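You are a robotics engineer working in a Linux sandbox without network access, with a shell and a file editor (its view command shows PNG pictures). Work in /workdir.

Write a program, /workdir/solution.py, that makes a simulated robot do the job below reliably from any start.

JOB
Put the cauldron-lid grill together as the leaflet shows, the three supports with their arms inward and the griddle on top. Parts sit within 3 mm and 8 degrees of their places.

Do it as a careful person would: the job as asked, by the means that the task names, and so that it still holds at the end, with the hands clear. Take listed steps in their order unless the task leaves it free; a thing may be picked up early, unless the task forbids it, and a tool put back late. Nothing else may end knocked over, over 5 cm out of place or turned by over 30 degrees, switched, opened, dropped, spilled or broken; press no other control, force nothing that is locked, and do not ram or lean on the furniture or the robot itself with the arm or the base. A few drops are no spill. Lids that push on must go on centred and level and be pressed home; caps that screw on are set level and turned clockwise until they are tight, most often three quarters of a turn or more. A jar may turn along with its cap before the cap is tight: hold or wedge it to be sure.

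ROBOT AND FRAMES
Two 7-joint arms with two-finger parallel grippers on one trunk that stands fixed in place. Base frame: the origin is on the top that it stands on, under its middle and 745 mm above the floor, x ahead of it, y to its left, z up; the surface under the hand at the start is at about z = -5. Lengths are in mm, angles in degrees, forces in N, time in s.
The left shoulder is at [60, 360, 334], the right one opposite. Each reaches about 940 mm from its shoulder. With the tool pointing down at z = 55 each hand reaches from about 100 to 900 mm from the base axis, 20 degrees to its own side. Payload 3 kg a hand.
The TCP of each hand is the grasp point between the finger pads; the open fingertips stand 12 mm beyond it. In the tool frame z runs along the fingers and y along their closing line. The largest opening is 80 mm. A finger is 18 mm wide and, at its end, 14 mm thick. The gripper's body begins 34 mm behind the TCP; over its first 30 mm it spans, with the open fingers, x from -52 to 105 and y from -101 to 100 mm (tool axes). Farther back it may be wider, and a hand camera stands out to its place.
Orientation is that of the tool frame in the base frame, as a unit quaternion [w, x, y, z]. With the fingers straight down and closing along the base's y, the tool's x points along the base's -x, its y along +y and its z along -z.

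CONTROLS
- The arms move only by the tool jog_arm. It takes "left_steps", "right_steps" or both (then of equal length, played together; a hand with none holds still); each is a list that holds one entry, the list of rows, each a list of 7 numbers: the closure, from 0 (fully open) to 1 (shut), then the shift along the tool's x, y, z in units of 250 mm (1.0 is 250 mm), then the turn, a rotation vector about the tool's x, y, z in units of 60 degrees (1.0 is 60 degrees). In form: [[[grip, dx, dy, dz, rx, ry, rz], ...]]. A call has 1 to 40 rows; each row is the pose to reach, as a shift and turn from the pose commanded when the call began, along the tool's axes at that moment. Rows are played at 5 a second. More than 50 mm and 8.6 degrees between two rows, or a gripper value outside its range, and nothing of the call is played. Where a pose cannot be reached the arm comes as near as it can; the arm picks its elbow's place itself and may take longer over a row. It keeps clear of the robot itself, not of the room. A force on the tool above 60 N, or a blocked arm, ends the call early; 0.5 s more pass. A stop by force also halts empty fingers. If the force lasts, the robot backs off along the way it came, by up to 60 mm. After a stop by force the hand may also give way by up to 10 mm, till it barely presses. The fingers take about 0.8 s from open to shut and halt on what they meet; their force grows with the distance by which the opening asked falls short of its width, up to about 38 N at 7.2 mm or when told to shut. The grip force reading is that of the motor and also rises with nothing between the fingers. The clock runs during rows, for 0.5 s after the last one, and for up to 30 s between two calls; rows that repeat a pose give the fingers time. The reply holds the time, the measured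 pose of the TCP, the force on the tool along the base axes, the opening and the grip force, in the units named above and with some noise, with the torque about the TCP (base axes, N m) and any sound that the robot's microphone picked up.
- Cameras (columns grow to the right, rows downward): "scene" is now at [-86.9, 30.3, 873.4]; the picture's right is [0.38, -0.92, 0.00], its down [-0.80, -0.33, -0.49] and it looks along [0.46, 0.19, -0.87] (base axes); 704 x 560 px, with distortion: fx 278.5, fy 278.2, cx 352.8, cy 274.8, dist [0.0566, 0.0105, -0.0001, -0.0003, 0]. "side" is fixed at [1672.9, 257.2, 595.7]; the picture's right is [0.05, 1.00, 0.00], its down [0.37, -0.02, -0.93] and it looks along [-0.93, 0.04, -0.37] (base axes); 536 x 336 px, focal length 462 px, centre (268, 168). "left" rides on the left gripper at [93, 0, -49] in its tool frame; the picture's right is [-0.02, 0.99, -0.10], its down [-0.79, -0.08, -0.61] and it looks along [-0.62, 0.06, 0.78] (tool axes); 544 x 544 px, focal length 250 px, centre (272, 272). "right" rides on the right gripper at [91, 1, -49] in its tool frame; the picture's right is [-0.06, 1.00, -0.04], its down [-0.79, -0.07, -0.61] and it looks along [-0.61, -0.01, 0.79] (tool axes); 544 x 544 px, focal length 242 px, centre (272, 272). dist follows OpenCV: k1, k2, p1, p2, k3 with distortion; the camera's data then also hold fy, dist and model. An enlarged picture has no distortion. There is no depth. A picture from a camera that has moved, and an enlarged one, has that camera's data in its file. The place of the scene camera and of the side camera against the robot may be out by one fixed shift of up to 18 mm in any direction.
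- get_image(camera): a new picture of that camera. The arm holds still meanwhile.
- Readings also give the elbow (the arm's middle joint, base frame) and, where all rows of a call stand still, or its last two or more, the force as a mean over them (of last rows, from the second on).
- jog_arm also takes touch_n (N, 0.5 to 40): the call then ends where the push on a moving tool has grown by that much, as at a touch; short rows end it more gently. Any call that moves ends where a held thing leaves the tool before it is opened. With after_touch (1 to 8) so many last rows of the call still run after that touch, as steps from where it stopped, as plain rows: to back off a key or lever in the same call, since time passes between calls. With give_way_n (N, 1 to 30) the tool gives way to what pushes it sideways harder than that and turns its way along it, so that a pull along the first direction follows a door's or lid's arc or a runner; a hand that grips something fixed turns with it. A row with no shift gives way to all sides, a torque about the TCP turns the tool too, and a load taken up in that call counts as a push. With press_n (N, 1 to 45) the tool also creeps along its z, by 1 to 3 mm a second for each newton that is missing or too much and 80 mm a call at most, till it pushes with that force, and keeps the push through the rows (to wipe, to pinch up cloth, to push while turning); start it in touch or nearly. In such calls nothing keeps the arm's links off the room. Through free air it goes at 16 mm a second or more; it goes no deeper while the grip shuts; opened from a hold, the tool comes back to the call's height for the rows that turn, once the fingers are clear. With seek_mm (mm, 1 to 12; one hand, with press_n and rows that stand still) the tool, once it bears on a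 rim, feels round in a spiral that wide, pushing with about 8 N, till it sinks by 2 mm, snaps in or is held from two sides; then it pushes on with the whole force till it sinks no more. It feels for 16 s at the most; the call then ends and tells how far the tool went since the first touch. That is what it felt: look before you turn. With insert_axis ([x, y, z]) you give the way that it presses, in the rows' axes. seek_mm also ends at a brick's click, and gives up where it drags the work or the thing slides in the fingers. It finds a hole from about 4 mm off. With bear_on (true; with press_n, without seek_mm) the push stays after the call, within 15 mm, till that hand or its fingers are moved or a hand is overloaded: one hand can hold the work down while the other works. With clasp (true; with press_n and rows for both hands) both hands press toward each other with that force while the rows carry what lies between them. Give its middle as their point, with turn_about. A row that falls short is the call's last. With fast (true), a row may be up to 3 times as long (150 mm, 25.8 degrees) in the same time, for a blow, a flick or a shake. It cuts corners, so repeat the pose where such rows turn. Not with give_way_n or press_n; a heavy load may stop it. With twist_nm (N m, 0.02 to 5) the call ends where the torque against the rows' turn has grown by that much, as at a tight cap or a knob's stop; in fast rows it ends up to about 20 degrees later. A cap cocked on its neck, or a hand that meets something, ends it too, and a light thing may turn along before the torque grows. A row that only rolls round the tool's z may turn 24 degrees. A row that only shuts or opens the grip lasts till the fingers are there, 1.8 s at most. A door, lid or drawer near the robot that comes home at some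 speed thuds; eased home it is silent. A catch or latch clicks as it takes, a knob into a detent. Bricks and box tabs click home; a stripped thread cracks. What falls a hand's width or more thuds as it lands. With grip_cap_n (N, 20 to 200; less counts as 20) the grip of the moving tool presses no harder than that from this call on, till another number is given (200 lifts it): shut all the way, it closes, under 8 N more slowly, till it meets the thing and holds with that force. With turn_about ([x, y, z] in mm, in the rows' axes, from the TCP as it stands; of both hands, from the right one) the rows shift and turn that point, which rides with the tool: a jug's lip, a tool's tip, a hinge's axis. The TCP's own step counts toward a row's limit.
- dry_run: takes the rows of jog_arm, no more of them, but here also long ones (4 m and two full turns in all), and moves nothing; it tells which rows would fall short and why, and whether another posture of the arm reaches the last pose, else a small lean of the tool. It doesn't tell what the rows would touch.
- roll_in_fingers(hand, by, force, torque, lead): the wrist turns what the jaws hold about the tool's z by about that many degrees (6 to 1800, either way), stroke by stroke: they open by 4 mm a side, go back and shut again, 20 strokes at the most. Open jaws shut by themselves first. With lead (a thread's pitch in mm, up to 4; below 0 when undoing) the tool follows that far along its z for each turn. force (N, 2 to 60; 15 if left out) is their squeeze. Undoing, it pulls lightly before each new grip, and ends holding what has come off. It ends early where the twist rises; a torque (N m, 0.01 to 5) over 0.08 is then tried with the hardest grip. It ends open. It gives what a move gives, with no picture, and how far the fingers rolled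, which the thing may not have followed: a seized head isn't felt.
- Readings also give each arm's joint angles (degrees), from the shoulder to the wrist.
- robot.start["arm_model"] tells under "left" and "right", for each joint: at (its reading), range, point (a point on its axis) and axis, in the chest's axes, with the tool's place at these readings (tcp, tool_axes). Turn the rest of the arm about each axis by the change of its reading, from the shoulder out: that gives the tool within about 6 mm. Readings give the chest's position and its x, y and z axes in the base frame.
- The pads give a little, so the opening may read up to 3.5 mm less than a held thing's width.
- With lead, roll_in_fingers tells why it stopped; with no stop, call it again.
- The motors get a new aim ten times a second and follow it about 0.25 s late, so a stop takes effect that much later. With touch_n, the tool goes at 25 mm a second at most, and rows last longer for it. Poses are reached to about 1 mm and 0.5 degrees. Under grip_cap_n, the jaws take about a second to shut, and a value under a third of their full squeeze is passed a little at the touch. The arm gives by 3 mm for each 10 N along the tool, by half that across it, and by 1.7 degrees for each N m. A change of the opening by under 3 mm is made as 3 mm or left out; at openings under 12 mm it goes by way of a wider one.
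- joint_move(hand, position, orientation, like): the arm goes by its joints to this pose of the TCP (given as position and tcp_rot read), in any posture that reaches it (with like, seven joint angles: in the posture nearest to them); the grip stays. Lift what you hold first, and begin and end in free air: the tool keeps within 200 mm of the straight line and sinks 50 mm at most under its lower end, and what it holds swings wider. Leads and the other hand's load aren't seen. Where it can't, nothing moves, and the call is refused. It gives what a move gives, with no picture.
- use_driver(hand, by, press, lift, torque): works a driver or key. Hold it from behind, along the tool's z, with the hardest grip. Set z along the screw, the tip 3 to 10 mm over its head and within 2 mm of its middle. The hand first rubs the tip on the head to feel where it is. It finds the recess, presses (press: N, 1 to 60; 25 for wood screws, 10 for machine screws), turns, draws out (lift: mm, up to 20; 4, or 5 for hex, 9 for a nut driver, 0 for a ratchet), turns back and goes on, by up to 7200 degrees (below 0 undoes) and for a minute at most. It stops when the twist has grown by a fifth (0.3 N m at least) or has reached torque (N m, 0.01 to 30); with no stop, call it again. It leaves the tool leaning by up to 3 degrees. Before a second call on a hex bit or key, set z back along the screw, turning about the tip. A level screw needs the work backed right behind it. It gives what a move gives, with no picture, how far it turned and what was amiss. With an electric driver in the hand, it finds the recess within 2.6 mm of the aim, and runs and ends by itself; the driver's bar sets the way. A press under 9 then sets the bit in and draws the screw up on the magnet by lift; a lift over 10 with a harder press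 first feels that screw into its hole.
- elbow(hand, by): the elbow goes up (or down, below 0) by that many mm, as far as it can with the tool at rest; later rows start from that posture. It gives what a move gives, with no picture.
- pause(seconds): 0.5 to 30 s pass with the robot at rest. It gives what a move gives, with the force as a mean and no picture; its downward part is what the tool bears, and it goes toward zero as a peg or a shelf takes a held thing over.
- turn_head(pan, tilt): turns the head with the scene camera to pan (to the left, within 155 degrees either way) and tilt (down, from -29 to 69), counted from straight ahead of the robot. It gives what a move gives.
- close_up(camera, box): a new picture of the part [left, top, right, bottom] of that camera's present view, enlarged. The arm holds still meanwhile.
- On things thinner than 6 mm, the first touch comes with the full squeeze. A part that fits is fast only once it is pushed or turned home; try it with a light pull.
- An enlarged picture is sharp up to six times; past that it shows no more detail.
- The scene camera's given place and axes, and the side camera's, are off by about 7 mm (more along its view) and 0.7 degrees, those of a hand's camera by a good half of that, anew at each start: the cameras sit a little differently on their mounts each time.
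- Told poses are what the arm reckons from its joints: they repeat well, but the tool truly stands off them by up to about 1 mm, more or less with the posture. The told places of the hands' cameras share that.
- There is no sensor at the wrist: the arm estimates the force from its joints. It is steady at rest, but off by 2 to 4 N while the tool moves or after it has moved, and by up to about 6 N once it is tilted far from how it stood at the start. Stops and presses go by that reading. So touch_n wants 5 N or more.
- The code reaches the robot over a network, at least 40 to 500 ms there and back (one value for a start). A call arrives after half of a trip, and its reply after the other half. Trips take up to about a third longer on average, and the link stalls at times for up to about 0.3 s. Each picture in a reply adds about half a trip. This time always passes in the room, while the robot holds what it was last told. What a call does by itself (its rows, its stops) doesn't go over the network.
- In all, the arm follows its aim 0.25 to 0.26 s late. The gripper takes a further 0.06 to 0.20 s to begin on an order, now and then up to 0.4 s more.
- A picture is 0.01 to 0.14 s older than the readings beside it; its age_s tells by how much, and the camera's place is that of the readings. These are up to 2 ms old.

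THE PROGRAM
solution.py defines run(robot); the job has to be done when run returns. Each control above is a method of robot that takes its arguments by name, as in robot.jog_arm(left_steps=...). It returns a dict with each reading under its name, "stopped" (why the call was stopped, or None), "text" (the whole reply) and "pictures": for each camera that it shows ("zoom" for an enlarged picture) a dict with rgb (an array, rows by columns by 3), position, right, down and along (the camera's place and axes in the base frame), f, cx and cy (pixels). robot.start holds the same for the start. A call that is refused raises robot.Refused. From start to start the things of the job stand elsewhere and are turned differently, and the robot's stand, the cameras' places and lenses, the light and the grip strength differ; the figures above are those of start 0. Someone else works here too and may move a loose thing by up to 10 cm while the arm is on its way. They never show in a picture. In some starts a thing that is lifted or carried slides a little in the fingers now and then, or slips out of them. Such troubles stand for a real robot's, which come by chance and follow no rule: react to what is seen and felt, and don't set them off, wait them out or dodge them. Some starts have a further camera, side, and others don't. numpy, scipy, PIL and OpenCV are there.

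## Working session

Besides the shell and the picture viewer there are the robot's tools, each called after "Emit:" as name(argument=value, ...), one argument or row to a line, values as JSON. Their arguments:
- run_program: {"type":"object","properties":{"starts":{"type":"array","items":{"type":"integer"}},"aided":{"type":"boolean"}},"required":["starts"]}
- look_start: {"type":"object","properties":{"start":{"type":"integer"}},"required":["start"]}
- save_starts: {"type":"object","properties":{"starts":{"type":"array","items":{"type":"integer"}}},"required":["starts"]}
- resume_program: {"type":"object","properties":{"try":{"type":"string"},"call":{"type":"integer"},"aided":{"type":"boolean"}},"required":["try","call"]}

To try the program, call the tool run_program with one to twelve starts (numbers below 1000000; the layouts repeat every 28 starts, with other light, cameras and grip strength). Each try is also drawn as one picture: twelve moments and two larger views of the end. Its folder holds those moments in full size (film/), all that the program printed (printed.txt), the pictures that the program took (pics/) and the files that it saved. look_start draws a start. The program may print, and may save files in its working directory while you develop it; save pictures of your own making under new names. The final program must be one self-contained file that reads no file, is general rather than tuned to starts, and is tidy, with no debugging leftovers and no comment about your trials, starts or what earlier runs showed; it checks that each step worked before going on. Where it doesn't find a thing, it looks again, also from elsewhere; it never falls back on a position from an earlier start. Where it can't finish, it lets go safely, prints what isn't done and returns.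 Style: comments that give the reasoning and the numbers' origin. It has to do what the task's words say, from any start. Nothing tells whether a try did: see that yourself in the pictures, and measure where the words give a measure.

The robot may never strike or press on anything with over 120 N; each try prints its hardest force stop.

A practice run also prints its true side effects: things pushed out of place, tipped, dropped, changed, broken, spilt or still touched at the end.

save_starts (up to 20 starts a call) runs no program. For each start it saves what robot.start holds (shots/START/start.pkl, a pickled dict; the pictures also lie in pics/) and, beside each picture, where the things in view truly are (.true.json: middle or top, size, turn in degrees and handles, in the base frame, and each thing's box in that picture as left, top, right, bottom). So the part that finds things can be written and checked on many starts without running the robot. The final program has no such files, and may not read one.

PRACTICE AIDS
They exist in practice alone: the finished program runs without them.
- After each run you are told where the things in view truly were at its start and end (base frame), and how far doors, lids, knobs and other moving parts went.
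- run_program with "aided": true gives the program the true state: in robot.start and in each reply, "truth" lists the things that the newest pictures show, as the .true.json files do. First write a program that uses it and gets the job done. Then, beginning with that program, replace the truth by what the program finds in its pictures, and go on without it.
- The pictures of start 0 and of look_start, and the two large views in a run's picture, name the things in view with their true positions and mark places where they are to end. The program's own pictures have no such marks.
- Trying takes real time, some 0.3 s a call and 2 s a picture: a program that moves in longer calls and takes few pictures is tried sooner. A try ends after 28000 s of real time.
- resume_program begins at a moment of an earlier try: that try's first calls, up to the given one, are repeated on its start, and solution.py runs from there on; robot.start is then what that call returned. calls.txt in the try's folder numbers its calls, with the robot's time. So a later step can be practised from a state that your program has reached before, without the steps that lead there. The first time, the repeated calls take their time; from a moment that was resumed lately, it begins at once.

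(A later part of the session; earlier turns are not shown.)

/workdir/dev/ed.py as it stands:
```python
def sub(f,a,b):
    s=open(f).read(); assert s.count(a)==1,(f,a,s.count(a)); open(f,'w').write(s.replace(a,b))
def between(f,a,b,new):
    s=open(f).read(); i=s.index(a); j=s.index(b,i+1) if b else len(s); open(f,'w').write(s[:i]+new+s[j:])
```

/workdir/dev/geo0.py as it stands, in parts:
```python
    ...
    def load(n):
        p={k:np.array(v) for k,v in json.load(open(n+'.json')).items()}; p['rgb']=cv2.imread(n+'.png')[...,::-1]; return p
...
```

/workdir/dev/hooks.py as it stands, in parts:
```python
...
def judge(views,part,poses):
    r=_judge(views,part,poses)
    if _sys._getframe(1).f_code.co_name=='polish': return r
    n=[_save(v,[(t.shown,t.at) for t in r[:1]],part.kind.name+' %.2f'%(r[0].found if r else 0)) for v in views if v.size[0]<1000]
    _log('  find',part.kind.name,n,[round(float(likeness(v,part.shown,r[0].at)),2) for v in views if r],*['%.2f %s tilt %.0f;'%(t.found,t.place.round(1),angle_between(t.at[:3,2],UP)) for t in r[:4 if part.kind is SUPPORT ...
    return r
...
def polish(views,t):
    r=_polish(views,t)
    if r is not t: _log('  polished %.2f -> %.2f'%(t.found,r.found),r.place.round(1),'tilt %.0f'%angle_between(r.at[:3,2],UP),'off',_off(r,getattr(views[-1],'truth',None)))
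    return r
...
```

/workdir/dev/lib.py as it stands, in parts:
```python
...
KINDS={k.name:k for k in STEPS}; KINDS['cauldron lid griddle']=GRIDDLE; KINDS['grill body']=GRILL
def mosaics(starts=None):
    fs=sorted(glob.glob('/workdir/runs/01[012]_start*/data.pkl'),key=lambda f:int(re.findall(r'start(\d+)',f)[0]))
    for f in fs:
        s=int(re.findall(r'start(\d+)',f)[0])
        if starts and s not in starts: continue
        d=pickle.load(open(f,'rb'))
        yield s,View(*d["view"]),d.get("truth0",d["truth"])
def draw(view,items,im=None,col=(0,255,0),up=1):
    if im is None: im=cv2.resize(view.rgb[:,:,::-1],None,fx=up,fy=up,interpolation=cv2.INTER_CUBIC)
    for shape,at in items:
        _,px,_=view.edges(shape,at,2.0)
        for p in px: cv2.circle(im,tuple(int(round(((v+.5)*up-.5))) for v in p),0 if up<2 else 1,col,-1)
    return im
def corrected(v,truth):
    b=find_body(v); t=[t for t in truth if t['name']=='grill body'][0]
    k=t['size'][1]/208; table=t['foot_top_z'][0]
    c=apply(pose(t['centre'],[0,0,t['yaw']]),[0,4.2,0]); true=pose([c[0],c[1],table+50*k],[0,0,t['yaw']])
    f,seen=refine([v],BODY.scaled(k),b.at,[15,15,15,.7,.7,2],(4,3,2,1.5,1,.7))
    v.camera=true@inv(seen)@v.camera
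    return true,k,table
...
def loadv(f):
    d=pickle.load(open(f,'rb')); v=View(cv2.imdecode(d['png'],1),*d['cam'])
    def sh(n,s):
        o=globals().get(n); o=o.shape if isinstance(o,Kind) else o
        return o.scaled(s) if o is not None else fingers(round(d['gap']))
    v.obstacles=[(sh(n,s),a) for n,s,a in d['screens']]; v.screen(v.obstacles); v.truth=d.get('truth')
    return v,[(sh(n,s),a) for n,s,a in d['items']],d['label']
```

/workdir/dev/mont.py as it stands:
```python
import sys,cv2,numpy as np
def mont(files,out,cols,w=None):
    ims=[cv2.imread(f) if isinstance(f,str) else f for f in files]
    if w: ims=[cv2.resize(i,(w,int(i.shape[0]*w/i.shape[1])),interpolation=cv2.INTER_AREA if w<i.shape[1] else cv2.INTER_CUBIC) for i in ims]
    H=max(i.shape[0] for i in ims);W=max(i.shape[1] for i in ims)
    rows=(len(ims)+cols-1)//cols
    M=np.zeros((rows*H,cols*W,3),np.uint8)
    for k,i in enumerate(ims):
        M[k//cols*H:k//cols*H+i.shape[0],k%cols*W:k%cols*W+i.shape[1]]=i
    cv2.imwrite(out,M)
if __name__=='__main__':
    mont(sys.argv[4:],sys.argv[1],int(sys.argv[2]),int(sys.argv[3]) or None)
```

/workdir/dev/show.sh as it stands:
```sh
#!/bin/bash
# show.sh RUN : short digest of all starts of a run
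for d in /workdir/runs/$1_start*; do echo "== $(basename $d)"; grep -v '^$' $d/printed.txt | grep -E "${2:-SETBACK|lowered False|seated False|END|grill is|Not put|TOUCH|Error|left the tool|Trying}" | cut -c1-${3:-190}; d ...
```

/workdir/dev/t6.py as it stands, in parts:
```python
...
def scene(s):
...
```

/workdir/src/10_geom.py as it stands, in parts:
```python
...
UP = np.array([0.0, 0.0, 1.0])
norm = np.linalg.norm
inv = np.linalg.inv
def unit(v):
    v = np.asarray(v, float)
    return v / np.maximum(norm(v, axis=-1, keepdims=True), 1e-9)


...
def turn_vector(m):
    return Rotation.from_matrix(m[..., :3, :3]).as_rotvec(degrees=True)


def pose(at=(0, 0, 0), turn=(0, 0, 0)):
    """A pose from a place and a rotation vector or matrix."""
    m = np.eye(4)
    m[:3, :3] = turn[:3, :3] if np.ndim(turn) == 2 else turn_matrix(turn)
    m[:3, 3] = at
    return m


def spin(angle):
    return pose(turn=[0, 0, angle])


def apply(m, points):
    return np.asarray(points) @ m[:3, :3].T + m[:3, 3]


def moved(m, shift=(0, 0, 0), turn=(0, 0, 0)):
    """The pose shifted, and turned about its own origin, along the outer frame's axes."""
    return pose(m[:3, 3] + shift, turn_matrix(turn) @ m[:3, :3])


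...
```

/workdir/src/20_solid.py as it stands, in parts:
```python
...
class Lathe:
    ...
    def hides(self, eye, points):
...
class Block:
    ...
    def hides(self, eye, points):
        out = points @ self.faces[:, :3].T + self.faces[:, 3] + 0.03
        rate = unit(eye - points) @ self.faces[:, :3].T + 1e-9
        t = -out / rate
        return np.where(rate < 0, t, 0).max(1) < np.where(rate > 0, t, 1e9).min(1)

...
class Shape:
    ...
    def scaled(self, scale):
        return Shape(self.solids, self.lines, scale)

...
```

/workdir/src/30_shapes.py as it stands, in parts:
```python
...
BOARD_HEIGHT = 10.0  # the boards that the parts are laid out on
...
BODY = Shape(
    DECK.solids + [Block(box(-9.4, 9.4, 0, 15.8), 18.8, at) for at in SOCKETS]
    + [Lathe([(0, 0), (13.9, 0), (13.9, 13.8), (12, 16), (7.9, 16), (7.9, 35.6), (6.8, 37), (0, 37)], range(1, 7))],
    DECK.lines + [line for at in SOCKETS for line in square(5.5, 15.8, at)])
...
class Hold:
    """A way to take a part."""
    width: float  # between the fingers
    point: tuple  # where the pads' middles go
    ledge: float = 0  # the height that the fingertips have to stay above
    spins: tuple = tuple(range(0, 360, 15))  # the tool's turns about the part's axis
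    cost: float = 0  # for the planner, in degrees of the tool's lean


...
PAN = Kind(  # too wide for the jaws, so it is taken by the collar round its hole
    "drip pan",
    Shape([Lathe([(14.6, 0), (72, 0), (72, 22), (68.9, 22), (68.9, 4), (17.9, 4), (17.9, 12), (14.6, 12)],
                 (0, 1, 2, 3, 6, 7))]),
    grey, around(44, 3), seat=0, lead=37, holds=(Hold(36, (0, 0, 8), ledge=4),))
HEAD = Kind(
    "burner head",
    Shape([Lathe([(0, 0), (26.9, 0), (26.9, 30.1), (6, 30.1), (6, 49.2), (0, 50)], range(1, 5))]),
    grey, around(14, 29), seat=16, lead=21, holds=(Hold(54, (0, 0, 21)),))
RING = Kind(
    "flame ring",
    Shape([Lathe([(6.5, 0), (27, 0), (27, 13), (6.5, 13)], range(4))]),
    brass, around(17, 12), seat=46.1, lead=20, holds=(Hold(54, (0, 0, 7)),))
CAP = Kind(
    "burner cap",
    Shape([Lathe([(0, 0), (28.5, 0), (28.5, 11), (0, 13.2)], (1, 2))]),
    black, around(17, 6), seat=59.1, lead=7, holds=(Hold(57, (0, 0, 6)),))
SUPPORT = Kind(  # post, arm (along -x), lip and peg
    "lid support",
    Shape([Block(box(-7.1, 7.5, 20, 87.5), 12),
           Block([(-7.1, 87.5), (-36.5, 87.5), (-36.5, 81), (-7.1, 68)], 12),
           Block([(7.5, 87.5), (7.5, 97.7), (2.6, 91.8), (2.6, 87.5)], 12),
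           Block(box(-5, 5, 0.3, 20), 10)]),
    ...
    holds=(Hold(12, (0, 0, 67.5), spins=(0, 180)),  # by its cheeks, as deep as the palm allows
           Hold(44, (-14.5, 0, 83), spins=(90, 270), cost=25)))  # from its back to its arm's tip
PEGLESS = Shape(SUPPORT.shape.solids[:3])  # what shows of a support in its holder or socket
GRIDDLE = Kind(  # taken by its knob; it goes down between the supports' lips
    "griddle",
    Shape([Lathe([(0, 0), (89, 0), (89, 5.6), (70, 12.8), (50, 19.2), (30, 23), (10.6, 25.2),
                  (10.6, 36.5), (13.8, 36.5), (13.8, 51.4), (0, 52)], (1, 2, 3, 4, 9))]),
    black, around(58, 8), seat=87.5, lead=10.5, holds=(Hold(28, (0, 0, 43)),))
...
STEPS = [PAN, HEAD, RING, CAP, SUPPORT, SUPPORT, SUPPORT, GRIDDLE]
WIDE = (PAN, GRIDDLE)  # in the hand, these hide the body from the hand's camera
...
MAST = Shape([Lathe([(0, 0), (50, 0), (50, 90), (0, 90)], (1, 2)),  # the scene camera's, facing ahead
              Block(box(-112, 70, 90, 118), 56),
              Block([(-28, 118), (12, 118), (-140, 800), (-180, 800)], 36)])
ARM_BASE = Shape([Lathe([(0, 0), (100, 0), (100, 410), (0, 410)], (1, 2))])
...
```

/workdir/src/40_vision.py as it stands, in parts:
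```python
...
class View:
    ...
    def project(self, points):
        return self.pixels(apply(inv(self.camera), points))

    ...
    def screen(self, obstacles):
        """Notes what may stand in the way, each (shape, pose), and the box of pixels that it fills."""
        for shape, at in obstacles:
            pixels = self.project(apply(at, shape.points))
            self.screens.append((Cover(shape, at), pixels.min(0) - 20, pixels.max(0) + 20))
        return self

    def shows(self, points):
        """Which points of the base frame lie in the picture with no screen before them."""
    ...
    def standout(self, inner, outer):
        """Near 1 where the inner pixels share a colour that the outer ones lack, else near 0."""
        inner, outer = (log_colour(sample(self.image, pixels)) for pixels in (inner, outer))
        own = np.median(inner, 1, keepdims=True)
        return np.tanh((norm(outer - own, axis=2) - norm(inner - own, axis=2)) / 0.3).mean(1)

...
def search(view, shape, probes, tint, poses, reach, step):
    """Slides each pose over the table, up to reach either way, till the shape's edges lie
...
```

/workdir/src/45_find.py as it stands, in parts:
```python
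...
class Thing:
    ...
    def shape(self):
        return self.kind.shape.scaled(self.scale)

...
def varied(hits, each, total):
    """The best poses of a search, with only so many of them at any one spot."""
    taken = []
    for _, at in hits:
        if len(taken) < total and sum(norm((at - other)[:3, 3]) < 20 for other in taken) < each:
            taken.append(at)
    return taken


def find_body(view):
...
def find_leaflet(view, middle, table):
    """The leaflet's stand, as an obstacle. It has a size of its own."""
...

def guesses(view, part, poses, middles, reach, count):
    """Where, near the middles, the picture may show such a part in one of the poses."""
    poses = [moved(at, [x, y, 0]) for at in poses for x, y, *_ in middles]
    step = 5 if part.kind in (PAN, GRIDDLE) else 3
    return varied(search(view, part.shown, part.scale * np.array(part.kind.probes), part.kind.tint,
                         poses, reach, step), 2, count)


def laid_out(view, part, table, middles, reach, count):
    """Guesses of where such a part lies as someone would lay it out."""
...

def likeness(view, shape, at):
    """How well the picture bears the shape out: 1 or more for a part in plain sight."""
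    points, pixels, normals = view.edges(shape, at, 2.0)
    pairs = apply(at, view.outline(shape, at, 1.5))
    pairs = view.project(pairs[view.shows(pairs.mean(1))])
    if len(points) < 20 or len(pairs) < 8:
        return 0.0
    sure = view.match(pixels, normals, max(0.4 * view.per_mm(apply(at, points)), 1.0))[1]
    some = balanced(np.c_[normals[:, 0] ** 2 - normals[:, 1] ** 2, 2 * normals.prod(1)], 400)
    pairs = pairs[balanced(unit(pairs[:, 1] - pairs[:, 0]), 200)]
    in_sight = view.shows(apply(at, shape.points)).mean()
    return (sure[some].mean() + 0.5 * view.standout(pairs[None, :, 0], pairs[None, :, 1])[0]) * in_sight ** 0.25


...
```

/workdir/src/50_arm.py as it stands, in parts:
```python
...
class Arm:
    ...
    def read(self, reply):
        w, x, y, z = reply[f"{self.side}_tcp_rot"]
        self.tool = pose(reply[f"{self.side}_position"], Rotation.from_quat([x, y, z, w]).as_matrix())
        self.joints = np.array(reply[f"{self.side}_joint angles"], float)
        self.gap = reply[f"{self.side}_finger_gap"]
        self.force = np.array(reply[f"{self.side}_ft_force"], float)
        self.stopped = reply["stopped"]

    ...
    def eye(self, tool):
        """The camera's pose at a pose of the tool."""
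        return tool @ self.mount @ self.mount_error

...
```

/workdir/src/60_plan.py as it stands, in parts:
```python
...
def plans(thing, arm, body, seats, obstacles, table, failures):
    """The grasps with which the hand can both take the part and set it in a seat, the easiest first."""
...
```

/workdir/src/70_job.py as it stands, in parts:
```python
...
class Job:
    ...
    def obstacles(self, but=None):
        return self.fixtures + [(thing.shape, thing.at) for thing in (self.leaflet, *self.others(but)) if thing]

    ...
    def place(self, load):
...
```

```bash
cd /workdir && cat > /tmp/a.py <<'EOF'
exec(open('/workdir/dev/lib.py').read())
v,it,l=loadv('/workdir/runs/021_start14/v001.pkl')
im=(255*(v.rgb[:,:,::-1]/255.)**0.7).astype(np.uint8).copy()
p=v.project(np.array([[415,-375,20.]]))[0].astype(int)
c=cv2.resize(im[p[1]-100:p[1]+100,p[0]-130:p[0]+130],None,fx=3,fy=3,interpolation=cv2.INTER_CUBIC)
full=cv2.resize(im,(1022,600),interpolation=cv2.INTER_AREA)
cv2.imwrite('/tmp/m.png',np.hstack([full,c]))
EOF
python3 /tmp/a.py
```

```text
(no output)
```

View /tmp/m.png

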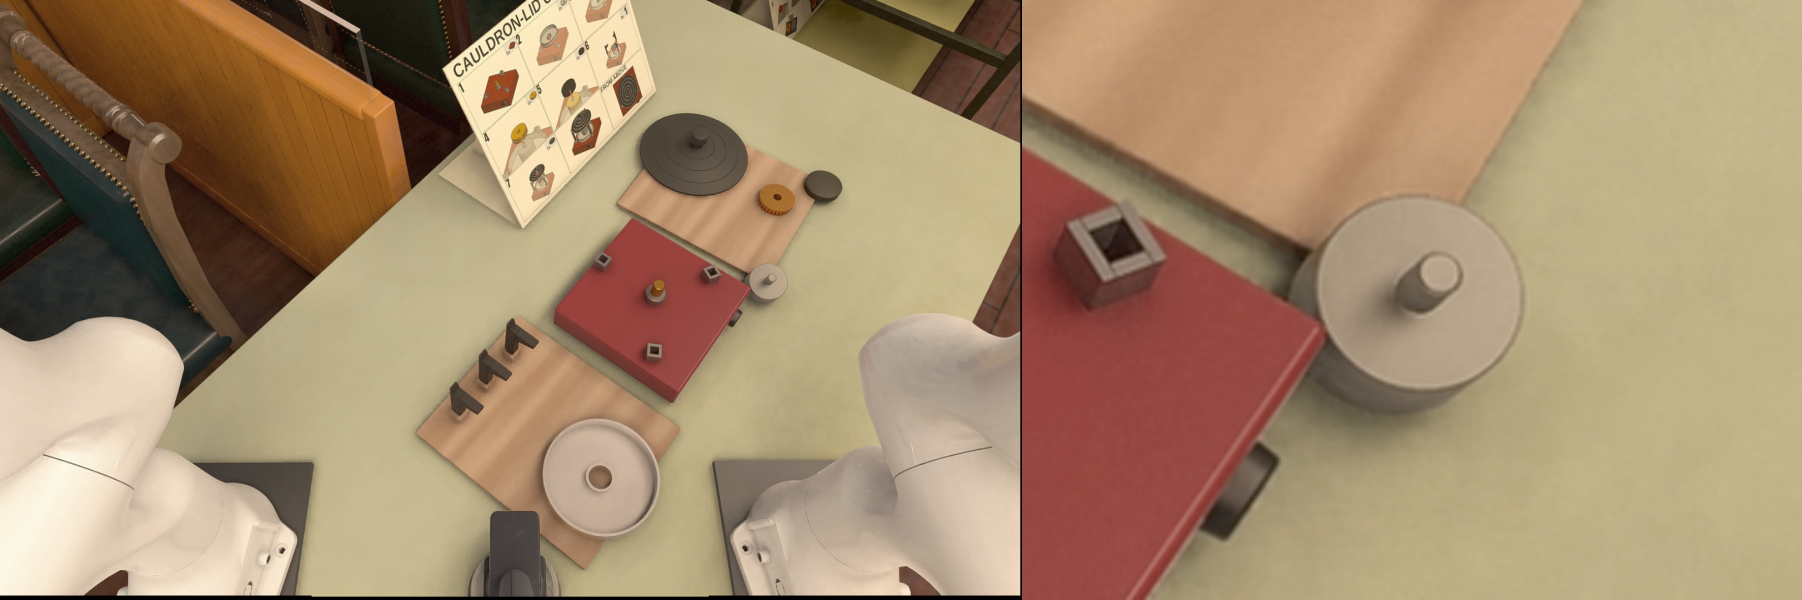

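```bash
cd /workdir && cat > /tmp/a.py <<'EOF'
exec(open('/workdir/dev/lib.py').read())
cv2.setNumThreads(1)
v,it,l=loadv('/workdir/runs/021_start14/v001.pkl')
w,_,_=loadv('/workdir/runs/021_start14/v020.pkl')
for t in w.truth: print(t['name'],t['centre'],t['tilt'],t['size'],t.get('foot_top_z'))
k=it[0][0].scale; b=it[0][1]; table=b[2,3]-50*k; c=b[:3,3]; print(k,table)
part=Thing(HEAD,np.eye(4),k)
mids=[c[:2]+[x,y] for x in range(-480,481,240) for y in range(-480,481,240) if np.hypot(x,y)<600]
for tilts in ([0],[12],[24]):
    t0=time.time()
    poses=[pose(UP*(table+27*np.sin(np.radians(t))),apply(spin(yaw),[t,0,0])) for t in tilts for yaw in range(0,360,45 if t else 360)]
    hits=search(v,part.shown,k*np.array(HEAD.probes),HEAD.tint,[moved(at,[x,y,0]) for at in poses for x,y in mids],120,3)
    print(tilts,time.time()-t0)
    seen=[]
    for s,at in hits:
        if all(norm(at[:2,3]-o)>20 for o in seen):
            seen.append(at[:2,3])
            if len(seen)<8 or norm(at[:2,3]-[415,-375])<30:
                th=judge([v],part,[at])[0]
                print('  ',len(seen),'%.2f'%s,at[:3,3],turn_vector(at),'%.2f'%th.found,'%.2f'%polish([v],th).found)
EOF
python3 /tmp/a.py
```

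```text
grill body [376.0, -204.0, 35.0] 0 [204.0, 212.0, 89.0] [-10.0, 79.0]
drip pan [378.0, -201.0, 52.0] 0 [147.0, 143.0, 22.0] [41.0, 64.0]
burner head [415.0, -375.0, 22.0] 18 [55.0, 55.0, 51.0] [-13.0, 57.0]
flame ring [579.0, -426.0, 7.0] 0 [55.0, 55.0, 13.0] [0.0, 14.0]
burner cap [607.0, -509.0, 7.0] 0 [58.0, 58.0, 14.0] [0.0, 14.0]
lid support [212.0, 59.0, 50.0] 3 [45.0, 12.0, 100.0] [-1.0, 101.0]
lid support [256.0, 24.0, 50.0] 3 [45.0, 12.0, 100.0] [-1.0, 101.0]
lid support [299.0, -11.0, 50.0] 3 [45.0, 12.0, 100.0] [-1.0, 101.0]
cauldron lid griddle [680.0, -308.0, 27.0] 0 [181.0, 181.0, 53.0] [0.0, 53.0]
grill parts board [199.0, -47.0, 3.0] 0 [224.0, 275.0, 26.0] [-10.0, 17.0]
1.0185732178968145 -9.934258809214633
[0] 1.037118673324585
   1 0.92 [ 602.97 -503.57   -9.93] [0. 0. 0.] 0.74 0.74
   2 0.62 [941.97 -74.57  -9.93] [0. 0. 0.] 0.38 0.48
   3 0.53 [ 737.97 -125.57   -9.93] [0. 0. 0.] 0.39 0.39
   4 0.51 [ 587.97 -209.57   -9.93] [0. 0. 0.] 0.33 0.33
   5 0.51 [  56.97 -296.57   -9.93] [0. 0. 0.] 0.00 0.00
   6 0.49 [ 50.97 291.43  -9.93] [0. 0. 0.] 0.00 0.49
   7 0.49 [ 368.97 -710.57   -9.93] [0. 0. 0.] 0.15 0.23
   22 0.42 [ 416.97 -374.57   -9.93] [0. 0. 0.] 0.43 0.59
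   25 0.41 [ 434.97 -389.57   -9.93] [0. 0. 0.] 0.42 0.50
[12] 5.8157994747161865
   1 0.90 [ 602.97 -497.57   -4.32] [ 8.49 -8.49  0.  ] 0.59 0.76
   2 0.81 [947.97 -74.57  -4.32] [ -0. -12.   0.] 0.47 0.54
   3 0.62 [ 50.97 291.43  -4.32] [ 8.49 -8.49  0.  ] 0.00 0.56
   4 0.60 [245.97  60.43  -4.32] [ 8.49 -8.49  0.  ] 0.28 0.44
   5 0.60 [116.97 282.43  -4.32] [8.49 8.49 0.  ] 0.46 0.46
   6 0.59 [  56.97 -293.57   -4.32] [ -0. -12.   0.] 0.00 0.00
   7 0.57 [ 725.97 -128.57   -4.32] [-8.49 -8.49  0.  ] 0.21 0.48
   11 0.53 [ 419.97 -380.57   -4.32] [-8.49 -8.49  0.  ] 0.51 0.57
   26 0.47 [ 407.97 -362.57   -4.32] [12.  0.  0.] 0.27 0.30
[24] 5.802650690078735
   1 0.91 [ 602.97 -497.57    1.05] [ -0. -24.   0.] 0.37 0.68
   2 0.75 [944.97 -74.57   1.05] [ -0. -24.   0.] 0.51 0.53
   3 0.61 [ 425.97 -386.57    1.05] [-16.97 -16.97   0.  ] 0.90 0.90
   4 0.61 [ 806.97 -191.57    1.05] [ 16.97 -16.97   0.  ] 0.50 0.54
   5 0.60 [308.97  12.43   1.05] [ -0. -24.   0.] 0.32 0.46
   6 0.59 [ 725.97 -131.57    1.05] [-16.97 -16.97   0.  ] 0.36 0.42
   7 0.59 [128.97 276.43   1.05] [ -0. -24.   0.] 0.34 0.47
   53 0.38 [ 410.97 -371.57    1.05] [-16.97 -16.97   0.  ] 0.22 0.41
   63 0.35 [ 395.97 -356.57    1.05] [16.97 16.97  0.  ] 0.24 0.31
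```

```bash
cd /workdir && cat > /tmp/a.py <<'EOF'
exec(open('/workdir/dev/lib.py').read())
v,it,l=loadv('/workdir/runs/021_start14/v024.pkl')
v.screens=[]
im=draw(v,it,up=2)
cv2.imwrite('/tmp/m.png',cv2.resize(im[0:1300,1400:3200],None,fx=.6,fy=.6,interpolation=cv2.INTER_AREA))
EOF
python3 /tmp/a.py
```

```text
(no output)
```

View /tmp/m.png

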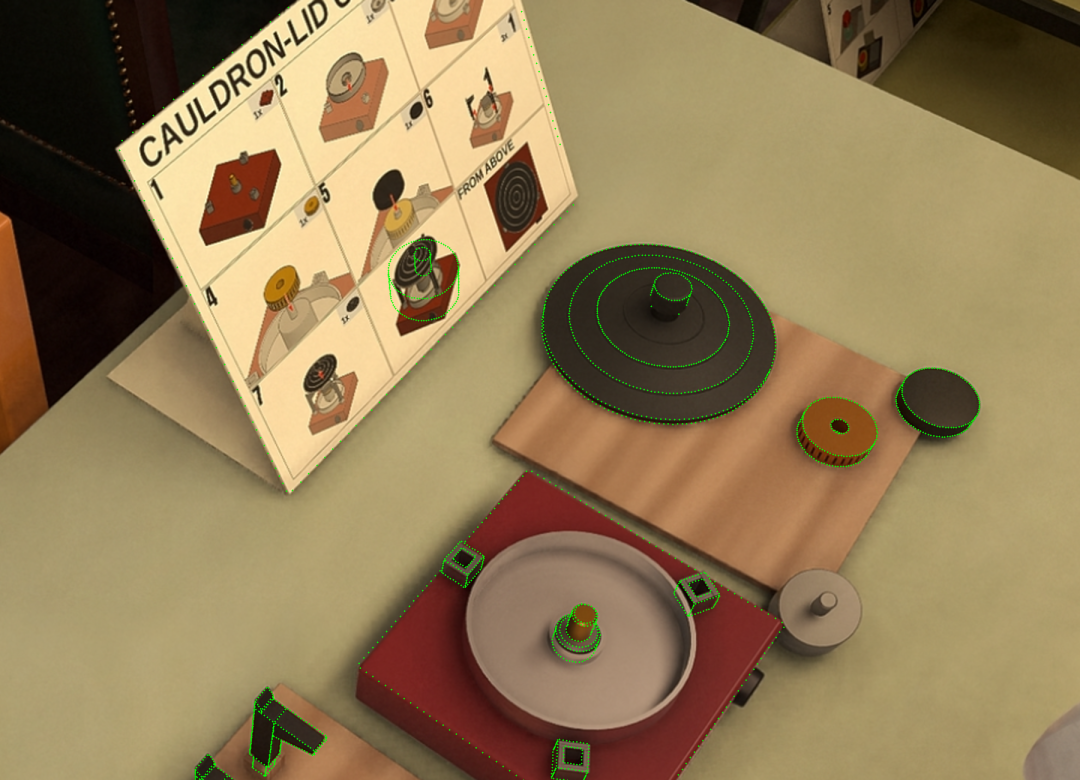

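```bash
cd /workdir && cat > /tmp/a.py <<'EOF'
exec(open('/workdir/dev/lib.py').read())
d=pickle.load(open('/workdir/runs/021_start14/v024.pkl','rb'))
print([(n,round(s,3),a[:3,3].round()) for n,s,a in d['screens']])
v,it,l=loadv('/workdir/runs/021_start14/v024.pkl')
sh,at=it[-1]; print(at[:3,3],likeness(v,sh,at)); P=apply(at,sh.points); print(v.shows(P).mean(),v.project(P).mean(0))
for c,lo,hi in v.screens: print(lo,hi,c.hides(v.camera[:3,3],P).mean())
print(it[1][1],it[1][0].scale)
print(apply(inv(it[1][1]),at[:3,3]))
EOF
python3 /tmp/a.py
```

```text
[('MAST', 1.0, array([0., 0., 0.])), ('ARM_BASE', 1.0, array([ 60., 360.,   0.])), ('ARM_BASE', 1.0, array([  60., -360.,    0.])), ('LEAFLET', np.float64(0.965), array([ 684., -138.,  -10.])), ('BODY', np.float64(1.019), array([ 378., -201.,   41.])), ('PAN', np.float64(1.019), array([ 378., -201.,   41.]))]
[ 727.78 -126.     -3.67] 0.6306927962247703
0.11538461538461539 [1052.46  227.42]
[-926.65  897.14] [ 4240.96 19480.77] 0.0
[-313.61  530.78] [ 562.81 1152.49] 0.0
[1280.64  537.82] [2163.84 1155.34] 0.0
[ 769.97 -137.57] [1199.08  429.77] 0.8846153846153846
[974.02 372.36] [1372.84  746.89] 0.0
[1064.67  422.19] [1299.57  639.9 ] 0.0
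[[   0.63   -0.78    0.    684.26]
 [   0.78    0.63    0.   -138.25]
 [   0.      0.      1.     -9.93]
 [   0.      0.      0.      1.  ]] 0.9646787599900123
[ 36.9  -26.13   6.27]
```

```bash
cd /workdir && for r in 019 020 021; do dev/show.sh $r "plan lid" 90 | awk '/==/{printf "\n%s ",$2;next}{gsub(/^\[ *[0-9]+\]/,""); printf "| %s c%s w%s p%s ",$4,$6,$8,$10}'; done; echo; grep -c "dry run fails" runs/0{19,20,21}_start*/printed.txt | tr '\n' ' ' | sed 's/runs\///g;s/\/printed.txt//g'
```

```text
019_start0 | right c27.8 w12.4 p-0 | right c26.2 w12.4 p-0 | right c12.9 w12.4 p-0 
019_start2 | right c22.3 w12.6 p10 | right c24.3 w12.6 p-10 | right c13.4 w12.6 p-0 
019_start5 | right c18.0 w11.1 p-0 | right c32.0 w11.1 p-0 | right c61.4 w40.6 p-0 
019_start6 | left c34.3 w12.1 p20 | right c20.1 w12.1 p10 | right c7.9 w12.1 p-0 
020_start1 | right c27.4 w11.7 p-0 | right c56.2 w43.0 p-0 | right c62.7 w43.0 p-0 
020_start10 | left c32.3 w11.4 p10 | left c28.1 w11.4 p10 | left c44.3 w11.4 p20 
020_start11 | right c33.2 w11.3 p-10 | right c18.0 w11.3 p-0 | right c15.8 w11.3 p-0 
020_start17 | right c23.6 w11.6 p-10 | right c29.6 w11.6 p-0 | right c10.5 w11.6 p-0 
020_start22 | left c81.1 w46.9 p20 | left c19.8 w12.8 p-0 | left c20.4 w12.8 p-10 
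020_start3 | right c28.5 w12.5 p-0 | right c18.4 w12.5 p-0 | right c10.2 w12.5 p-0 
020_start4 | right c24.0 w12.9 p10 | right c26.9 w12.9 p10 | right c19.8 w12.9 p-0 
020_start9 | right c32.1 w11.4 p-10 | right c19.3 w11.4 p10 | right c27.5 w11.4 p10 
021_start12 | right c32.9 w12.9 p-0 | left c14.9 w12.9 p-0 | left c47.4 w12.9 p10 
021_start13 | right c21.3 w11.2 p-0 | right c37.0 w11.2 p20 | right c63.0 w41.1 p-0 
021_start14 
021_start15 | right c36.5 w12.3 p20 | right c50.5 w45.0 p-0 | right c57.7 w45.0 p-0 
021_start16 | right c30.4 w13.0 p-0 | right c51.0 w47.5 p-0 | right c104.2 w47.5 p10 | right c8.4 w13.0 p-0 
021_start18 | right c39.4 w11.5 p-10 | right c37.1 w11.5 p10 | right c16.0 w11.5 p-0 
021_start7 | left c21.3 w11.7 p-0 | left c32.6 w11.7 p-0 | left c20.8 w11.7 p-0 
021_start8 | right c94.1 w42.2 p20 | right c50.7 w11.5 p-10 | right c17.8 w11.5 p-0 
019_start0:0 019_start2:0 019_start5:0 019_start6:0 020_start1:0 020_start10:2 020_start11:0 020_start17:0 020_start22:0 020_start3:0 020_start4:0 020_start9:0 021_start12:1 021_start13:0 021_start14:2 021_start15:0 021_start16:2 021_start18:0 021_start7:0 021_start8:9 
```

```bash
cd /workdir && for s in 7 16; do grep -v '^$' runs/021_start$s/printed.txt | grep -B7 -A3 "SETBACK" | cut -c1-200; echo ======; done
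```

```text
[ 291]     l n6 ->[ 255.2 -181.3  350. ] err [0.9 0.4 0.7] rot 0.1 gap 80.0 F [-2. -1. -1.]   
[ 293]     l n5 ->[ 397.1 -244.9  168.5] err [ 0.3 -1.   0.1] rot 0.3 gap 80.0 F [-1. -0.  1.]   
[ 293]     travel left [ 62.  35.  -1.  92.   1.  52. -96.]
[ 294]   fit sight_body [4] found 0.77 [-0.48  0.07  0.7 ] [ 0.01  0.02 -0.11] 
[ 294]     l n5 ->[ 397.5 -245.6  350. ] err [-0.2  0.1 -0.1] rot 0.2 gap 80.0 F [-1. -1. -0.]   
[ 296]     l n5 ->[ 176.6 -186.1  170.2] err [ -0.1  -0.4 164.9] rot 0.1 gap 80.0 F [-1. -1. -0.]   
[ 297]     l n5 ->[ 176.6 -186.1  170.2] err [  0.   -0.2 164.8] rot 0.1 gap 80.0 F [-1. -2.  0.] T  
[ 297] SETBACK the left hand did not arrive (it fell short)
Trying again: the left hand did not arrive (it fell short).
[ 297]     l n1 ->[ 176.6 -186.3  350. ] err [-0.1  0.4 -0.3] rot 0.0 gap 80.0 F [-1. -2.  0.]   
[ 297] STEP drip pan
--
[ 512]   find burner cap [34, 35] [1.22, 1.34] 1.28 [ 565.3 -459.9    2.4] tilt 2; off [ 0. -0. -1.]
[ 515]  plan burner cap right cost 26.0 width 55.6 pitch 20 yaw 76 seat [ 0.   0.  57.6] [ 0. -0. 15.]
[ 516]     r n6 ->[ 531.3 -487.1  350. ] err [ 1.  -0.9 -1.8] rot 0.1 gap 80.0 F [ 0.  0. -1.]   
[ 518]     r n5 ->[ 565.9 -459.2  167.4] err [-0.4  0.3  0.5] rot 0.1 gap 80.0 F [-1.  1. -0.]   
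[ 518]     travel right [ -7.  11.   0. 130. -27.  46. -62.]
[ 521]     r n4 ->[ 565.9 -459.2   77.4] err [-0.2 -0.6 -1.3] rot 0.2 gap 73.9 F [0. 0. 1.] T  
[ 521]   fit pick [36] found 0.04 [1.45 1.13 0.07] [ 0. -0. -0.] like 0.09
[ 521] SETBACK the burner cap has moved
Trying again: the burner cap has moved.
[ 522]     r n7 ->[ 565.8 -459.4  350. ] err [-0.6 -0.9  0.4] rot 0.3 gap 73.9 F [ 0. -0. -3.]   
[ 522] STEP burner cap
======
[ 632]   find lid support [55, 56] [1.25, 1.06] 1.15 [ 79.8 101.5   3.5] tilt 3; 0.25 [100.3 102.5   1.3] tilt 2; 0.22 [73.5 79.6  1.9] tilt 2; off [-0. -0.  0.]
[ 635]  plan lid support right cost 51.0 width 47.5 pitch -0 yaw -139 seat [ 82.25 -47.48   0.  ] [  0.   0. -30.]
[ 636]     r n4 ->[101.3 130.1 350. ] err [-0.4 -0.8  0.9] rot 0.2 gap 79.9 F [ 0. -0.  0.]   
[ 638]     r n3 ->[ 93.4  86.1 245.1] err [ 0.1 -1.3 -0.8] rot 0.5 gap 79.9 F [-0. -1. -1.]   
[ 638]     travel right [  83.  -11.    2.  146.    4.   44. -139.]
[ 640]     r n4 ->[ 95.6  83.7 155. ] err [-0.4  1.3 12.1] rot 0.3 gap 65.0 F [ 1. -1. -0.] T  
[ 641]     r n1 ->[ 95.6  83.7 155. ] err [-0.4  1.3 12.2] rot 0.3 gap 65.0 F [ 1. -1. -0.] T  
[ 641] SETBACK the right hand did not arrive (it fell short)
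Trying again: the right hand did not arrive (it fell short).
[ 642]     r n5 ->[ 95.2  85.  350. ] err [ 0.  -0.3  0.8] rot 0.1 gap 65.0 F [-1. -0. -1.]   
[ 642] STEP lid support
--
[ 723]     travel right [  53.   28.    4.   93.   -2.   71. -183.]
[ 725]   find lid support [65, 66] [1.05, 1.08] 1.07 [383.9  92.7  46.4] tilt 4; 0.34 [375.2  75.8   1.7] tilt 5; 0.34 [389.8 121.4   1.6] tilt 5; 0.28 [365.6 106.9   4.8] tilt 5; off [0. 0. 0.]
[ 726]  seated True [ 0.9  0.  -0.2] tilt 4.1 yaw -0
[ 728]     r n4 ->[420.5 162.7 350. ] err [ 0.3 -0.2 -0.5] rot 0.3 gap 79.9 F [-1. -1. -1.]   
[ 728] STEP lid support
[ 731]     r n5 ->[236.  212.3 180.2] err [  0.4   0.6 154.3] rot 0.3 gap 79.9 F [-1. -0. -0.]   
[ 731]     r n4 ->[236.  212.3 180.2] err [  0.4   0.5 154.3] rot 0.3 gap 79.9 F [-1. -0.  0.] T  
[ 731] SETBACK the right hand did not arrive (it fell short)
Trying again: the right hand did not arrive (it fell short).
[ 732]     r n1 ->[236.4 212.8 350. ] err [-0.5 -0.4 -0.4] rot 0.0 gap 79.9 F [ 0. -1. -0.]   
[ 732] STEP lid support
======
```

```bash
cd /workdir && cat > /tmp/a.py <<'EOF'
__name__='x'
exec(open('/workdir/dev/t6.py').read())
H=SUPPORT.holds
for s in [int(a) for a in sys.argv[1:]]:
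    j=scene(s); print(s,end=': ')
    for kind in STEPS[:4]:
        for t in [t for t in j.loose if t.kind is kind]:
            j.loose.remove(t); t.at=j.body.at@j.seats(kind)[0]; j.placed.append(t)
    seats=j.seats(SUPPORT)
    for t in [t for t in j.loose if t.kind is SUPPORT]:
        print(t.place[:2].round(),end=' ')
        for h in H:
            SUPPORT.holds=(h,); out=[]
            for seat in seats:
                ps=[next(plans(t,a,j.body,[seat],j.obstacles(but=t),j.table,[]),None) for a in j.arms]
                out.append('%.0f'%min([p.cost for p in ps if p]+[999]))
            print('/'.join(out),end=' ')
        print('|',end=' ')
    print(flush=True)
EOF
(python3 /tmp/a.py 1 5 8 13 19 20 21 23 > /tmp/o1 & python3 /tmp/a.py 15 16 22 24 25 26 27 > /tmp/o2; wait; cat /tmp/o1 /tmp/o2)
```

```text
1: [98. 69.] 999/999/999 69/69/65 | [138. 105.] 54/52/50 62/62/59 | [177. 142.] 38/41/46 58/63/55 | 
5: [145.  77.] 999/999/999 65/72/68 | [188. 103.] 19/22/21 59/63/67 | [232. 129.] 35/37/38 60/64/68 | 
8: [ 59. 149.] 40/40/36 59/64/55 | [105. 177.] 30/30/27 89/88/82 | [150. 204.] 57/59/55 999/999/999 | 
13: [115.  86.] 999/999/999 65/71/68 | [153. 121.] 17/29/20 60/63/66 | [191. 156.] 34/36/39 59/63/67 | 
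19: [154. 122.] 40/44/42 53/56/58 | [207. 137.] 27/31/30 51/55/58 | [261. 153.] 41/44/44 52/56/58 | 
20: [ 98. 133.] 44/71/46 52/56/59 | [142. 167.] 30/48/32 50/54/58 | [186. 201.] 41/43/46 51/55/58 | 
21: [115.  69.] 999/999/999 54/58/62 | [157. 103.] 24/37/27 53/57/61 | [199. 137.] 36/37/40 53/57/61 | 
23: [207. 158.] 37/41/38 55/59/60 | [261. 159.] 22/26/24 55/58/59 | [315. 160.] 36/40/38 55/59/59 | 
15: [110.  58.] 999/999/999 56/60/63 | [155.  92.] 59/60/63 51/55/58 | [200. 126.] 38/42/41 50/54/58 | 
16: [ 79. 102.] 70/999/999 52/58/54 | [124. 141.] 45/47/49 46/50/53 | [169. 180.] 44/46/49 46/50/53 | 
22: [874.  72.] 999/999/999 88/87/94 | [816.  61.] 126/84/82 60/69/66 | [759.  50.] 41/45/45 47/55/50 | 
24: [120. 144.] 39/42/40 48/52/54 | [177. 155.] 39/42/41 48/52/54 | [234. 166.] 39/42/41 49/52/54 | 
25: [ 37. 158.] 35/39/38 54/58/62 | [ 79. 190.] 56/60/60 110/110/113 | [122. 222.] 999/999/999 999/999/999 | 
26: [209.  81.] 62/82/66 95/148/99 | [252.  47.] 39/75/43 66/79/75 | [295.  13.] 38/75/42 52/69/57 | 
27: [151. 135.] 37/41/39 48/52/56 | [205. 156.] 37/40/39 48/52/55 | [258. 178.] 37/41/40 49/52/55 | 
```

```bash
cd /workdir && cat > /tmp/a.py <<'EOF'
__name__='x'
exec(open('/workdir/dev/t6.py').read())
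j=scene(0); a=j.arms[0]
print(apply(inv(a.zero_tool),a.pivots), a.limits.T, a.pivots)
EOF
python3 /tmp/a.py
```

```text
[[ 342.79 -178.13  -57.57]
 [ 342.79 -178.13  -57.57]
 [ 455.9  -241.75 -345.76]
 [ 389.07 -207.31 -379.55]
 [  77.52  -41.57 -207.03]
 [  77.52  -41.57 -207.03]
 [  -0.03    0.07 -100.  ]] [[-164.  -99. -164.    6. -164.  -33. -209.]
 [ 164.   99.  164.  174.  164.  179.  119.]] [[ 60.  359.9 334. ]
 [ 60.  359.9 334. ]
 [-53.5 296.1 622. ]
 [ 13.3 330.5 655.9]
 [325.1 496.3 483.9]
 [325.1 496.3 483.9]
 [402.8 538.  377. ]]
```

View /workdir/start0/pics/000_side.png

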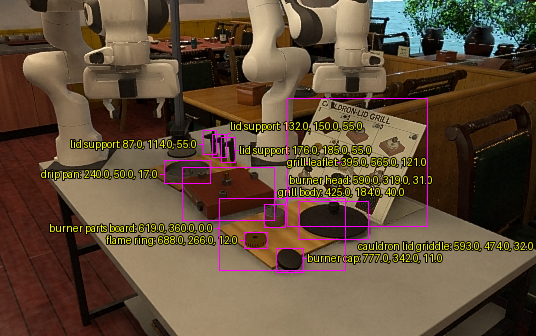

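```bash
cd /workdir && cp -r src /tmp/src_ctx4 && cat > /tmp/e.py <<'EOF'
exec(open('/workdir/dev/ed.py').read())
f='src/30_shapes.py'
sub(f,'''    ledge: float = 0  # the height that the fingertips have to stay above
    spins: tuple = tuple(range(0, 360, 15))  # the tool's turns about the part's axis
''','''    ledge: float = 0  # the fingertips have to stay so far above the part's underside
    spins: tuple = tuple(range(0, 360, 15))  # the tool's turns about the part's axis
    pitches: tuple = (0, 10, -10, 20, -20, 28, -28, 35, -35, 42, -42)  # its leans from that axis
''')
sub(f,'''           Hold(44, (-14.5, 0, 83), spins=(90, 270), cost=25)))  # from its back to its arm's tip
''','''           Hold(44, (-14.5, 0, 83), spins=(90, 270), cost=50),  # from its back to its arm's small tip
           *(Hold(width, (0, 0, 45), spins=spins, pitches=(55, -55, 65, -65, 75, -75, 85, -85), cost=30)
             for width, spins in ((12, (0, 180)), (14.6, (90, 270))))))  # by its post, if it lies flat
''')
f='src/45_find.py'
between(f,'def guesses(','def likeness(','''def laid_out(part):
    """The poses, over the table, in which someone would lay such a part out."""
    if part.kind is SUPPORT:  # it stands loosely in a holder, and its arm tips it by about 3 degrees
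        return [pose(UP * BOARD_HEIGHT, UP * yaw) @ pose(turn=[0, -3, 0]) for yaw in range(0, 360, 12)]
    return [pose(UP * BOARD_HEIGHT), pose()]


def askew(part):
    """The other poses that it comes to rest in: a support flat, a round part partly on something."""
    if part.kind is SUPPORT:
        turns = [spin(yaw) @ pose(turn=[0, tilt, 0]) @ spin(side)
                 for yaw in range(0, 360, 10) for tilt in (76, 90, 104) for side in (-90, 0, 90)]
    else:
        turns = [spin(yaw) @ pose(turn=[tilt, 0, 0])
                 for tilt, step in ((0, 360), (10, 60), (19, 30), (28, 24)) for yaw in range(0, 360, step)]
    clouds = [apply(turn, part.shape.points) for turn in turns]
    return [moved(turn, [*-cloud[:, :2].mean(0), BOARD_HEIGHT / 3 - cloud[:, 2].min()])
            for turn, cloud in zip(turns, clouds)]


def sought(view, part, poses, reach):
    """The hits of a search for the part, but for those that lie behind something."""
    probes = part.scale * np.array(part.kind.probes)
    hits = search(view, part.shown, probes, part.kind.tint, poses, reach, 5 if part.kind in WIDE else 3)
    return (hit for hit in hits if view.shows(apply(hit[1], probes)).any())


def guesses(view, part, resting, spots, reach, count):
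    """Where, near the spots, the picture may show the part in one of its resting poses."""
    poses = [moved(at, spot) for at in resting(part) for spot in spots]
    return varied(sought(view, part, poses, reach), 2, count * (2 if part.kind is SUPPORT else 1))


def ranged(view, other, part, at):
    """Slides a guess along the line of sight to where the other picture bears it out."""
    ray = unit(apply(at, part.shape.points).mean(0) - view.camera[:3, 3])
    return next(sought(other, part, [moved(at, ray * d) for d in range(-48, 17, 4)], 3), (0, at))[1]


''')
sub(f,'''    for _, at in hits:
        if len(taken) < total and sum(norm((at - other)[:3, 3]) < 20 for other in taken) < each:
            taken.append(at)
''','''    for _, at in hits:
        if sum(norm((at - other)[:3, 3]) < 20 for other in taken) < each:
            taken.append(at)
        if len(taken) == total:
            break
''')
sub(f,'''    return (sure[some].mean() + 0.5 * view.standout(pairs[None, :, 0], pairs[None, :, 1])[0]) * in_sight ** 0.25
''','''    score = sure[some].mean() + 0.5 * view.standout(pairs[None, :, 0], pairs[None, :, 1])[0]
    return score * min(in_sight ** 0.25, 2 * in_sight)  # a sliver of it proves little
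''')
EOF
python3 /tmp/e.py && cat > dev/t3.py <<'EOF'
exec(open('/workdir/dev/lib.py').read())
import resource
cv2.setNumThreads(1)
starts=[int(a) for a in sys.argv[1:]]
for s,v,truth in mosaics(starts):
    t0=time.time(); b,k,table=corrected(v,truth); c=b[:3,3]
    lf=find_leaflet(v,c,table)
    print(s,'%.0fs'%(time.time()-t0),'L' if lf else '-',end=' ')
    v.screen([(BODY.scaled(k),b),(MAST,np.eye(4)),(ARM_BASE,pose([60,360,0])),(ARM_BASE,pose([60,-360,0]))]+([(lf.shape,lf.at)] if lf else []))
    mids=[[*c[:2]+[x,y],table] for x in range(-480,481,240) for y in range(-480,481,240) if np.hypot(x,y)<600]
    for resting in (laid_out,askew):
      t0=time.time()
      for kind in (GRIDDLE,PAN,SUPPORT,HEAD,RING,CAP):
        part=Thing(kind,np.eye(4),k); t1=time.time()
        th=judge([v],part,guesses(v,part,resting,mids,120,12))
        T=[np.array(t['centre']) for t in truth if KINDS.get(t['name']) is kind]
        A=[np.array(t['centre']) for t in truth if KINDS.get(t['name'])]
        out=[]
        for x in th[:len(T)+1]:
            P=x.shape.points; cc=apply(x.at,(P.min(0)+P.max(0))/2)
            d=min(norm(cc-t) for t in T)
            o=min(norm(v.project(cc)-v.project(t)) for t in A)<30
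            out.append('%.2f%s'%(x.found,'(%.0f)'%d if d<22 else 'o' if o else 'X'))
        print('',kind.name[-3:],*out,'%.0fs'%(time.time()-t1),end=';')
      print(flush=True)
print(resource.getrusage(resource.RUSAGE_SELF).ru_maxrss/1e3)
EOF
export OMP_NUM_THREADS=1 OPENBLAS_NUM_THREADS=1; (timeout 560 python3 dev/t3.py 14 10 0 > /tmp/o1 2>&1 & timeout 560 python3 dev/t3.py 17 20 11 > /tmp/o2 2>&1; wait; cat /tmp/o1 /tmp/o2)
```

```text
0 17s -  dle 0.90(9) 0.22o 1s; pan 1.01(2) 0.39o 1s; ort 1.17(2) 1.17(1) 1.13(0) 0.69X 5s; ead 0.79(2) 0.42o 1s; ing 1.14(14) 0.39X 0s; cap 0.73(11) 0.45o 0s;
 dle 0.78(17) 0.77(5) 3s; pan 0.72(1) 0.43o 10s; ort 0.93X 0.68X 0.56X 0.47X 48s; ead 0.77(9) 0.51X 21s; ing 1.13(9) 0.49X 4s; cap 0.86(9) 0.52o 5s;
10 15s L  dle 0.99(2) 0.28o 1s; pan 1.16(2) 0.29X 1s; ort 1.07(2) 1.06(2) 1.03(3) 0.60X 5s; ead 0.81o 0.41(6) 1s; ing 1.06(14) 0.39X 0s; cap 1.26(16) 0.57o 0s;
 dle 0.99(7) 0.41o 3s; pan 0.96(2) 0.49o 10s; ort 0.74X 0.65X 0.58X 0.57X 47s; ead 0.83(1) 0.80o 22s; ing 1.06(4) 0.42o 5s; cap 1.19(6) 0.74o 5s;
14 17s L  dle 1.04(4) 0.16X 1s; pan 1.02(2) 0.35o 1s; ort 1.08(2) 1.07(2) 1.00(2) 0.69X 6s; ead 0.78o 0.47(6) 2s; ing 0.98(14) 0.34X 0s; cap 1.16(15) 0.44X 0s;
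 dle 1.05(7) 0.38o 3s; pan 0.76(2) 0.43o 12s; ort 0.85X 0.67X 0.62X 0.53X 55s; ead 0.86(5) 0.77o 24s; ing 0.97(10) 0.42X 4s; cap 1.12(6) 0.52X 6s;
428.54
11 13s L  dle 0.95(1) 0.24X 1s; pan 1.19(1) 0.38o 1s; ort 1.10(2) 1.08(1) 1.04(2) 0.66X 6s; ead 0.85(12) 0.73o 2s; ing 1.02(13) 0.49X 1s; cap 1.34(15) 0.44o 0s;
 dle 0.94(6) 0.30o 3s; pan 1.19(2) 0.43o 10s; ort 0.59o 0.59X 0.58X 0.56X 50s; ead 0.86(4) 0.59X 21s; ing 1.02(9) 0.50X 9s; cap 1.34(10) 0.58o 5s;
17 14s L  dle 0.99(3) 0.25X 1s; pan 0.81(2) 0.31X 1s; ort 1.16(2) 1.16(2) 1.15(2) 0.64X 8s; ead 0.80(6) 0.75o 2s; ing 0.97(14) 0.43X 0s; cap 1.24(16) 0.67o 1s;
 dle 0.99(8) 0.51o 5s; pan 0.81(5) 0.42o 11s; ort 0.96X 0.71X 0.65o 0.61o 84s; ead 0.78(2) 0.45X 25s; ing 0.96(10) 0.44X 5s; cap 1.23(11) 0.66o 9s;
20 17s L  dle 0.89(3) 0.23(19) 1s; pan 0.94(2) 0.36o 1s; ort 1.12(2) 1.10(1) 1.08(1) 0.80X 5s; ead 0.71o 0.49o 1s; ing 1.00(15) 0.28X 0s; cap 1.19(15) 0.46X 0s;
 dle 0.78(4) 0.27o 3s; pan 0.62(2) 0.39o 11s; ort 0.70X 0.67X 0.55o 0.54X 43s; ead 0.70o 0.68(1) 22s; ing 0.99(11) 0.34X 3s; cap 1.20(11) 0.49X 4s;
428.336
```

```bash
cd /workdir && cat > /tmp/a.py <<'EOF'
__name__='x'
exec(open('/workdir/dev/t6.py').read())
import collections
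D=collections.defaultdict(list)
for s in range(28):
    j=scene(s); b=inv(j.body.at)
    for t in j.loose: D[t.kind.name].append(apply(b,t.place)[:2])
    if j.leaflet: D['leaflet'].append(apply(b,j.leaflet.place)[:2])
    D['robot'].append(b[:2,3]); D['body'].append(j.body.place[:2])
    for t in j.loose: D['all base'].append(t.place[:2])
for k,v in D.items():
    v=np.array(v); print(k,len(v),v.min(0),np.median(v,0),v.max(0),norm(v,axis=1).max())
EOF
python3 /tmp/a.py
```

```text
drip pan 28 [-343.64 -148.59] [-249.1   -70.26] [242.67 275.05] 345.59360079103027
burner head 28 [-179.18 -231.48] [166.89 -67.75] [376.11 247.05] 379.4819478614472
flame ring 28 [-380.43 -366.62] [265.66 -54.3 ] [375.54 125.94] 380.4458327978251
burner cap 28 [-257.59 -297.51] [343.06 -61.61] [399.31 170.87] 401.62875138375813
lid support 84 [-364.26 -289.25] [-244.97  120.91] [253.64 305.13] 396.1341123685252
griddle 28 [-306.86 -359.78] [296.34 100.63] [383.6  225.09] 418.87169042368913
leaflet 28 [-281.34 -279.64] [227.53 222.88] [351.49 315.39] 410.4403043407897
robot 28 [-570.54 -175.17] [-450.37   45.95] [519.75 424.27] 570.5958831777411
body 28 [ 323.47 -297.6 ] [428.27 101.17] [563.27 221.6 ] 570.5958831777411
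all base 224 [  36.99 -536.  ] [393.43 104.27] [890. 476.] 897.7449526452376
```

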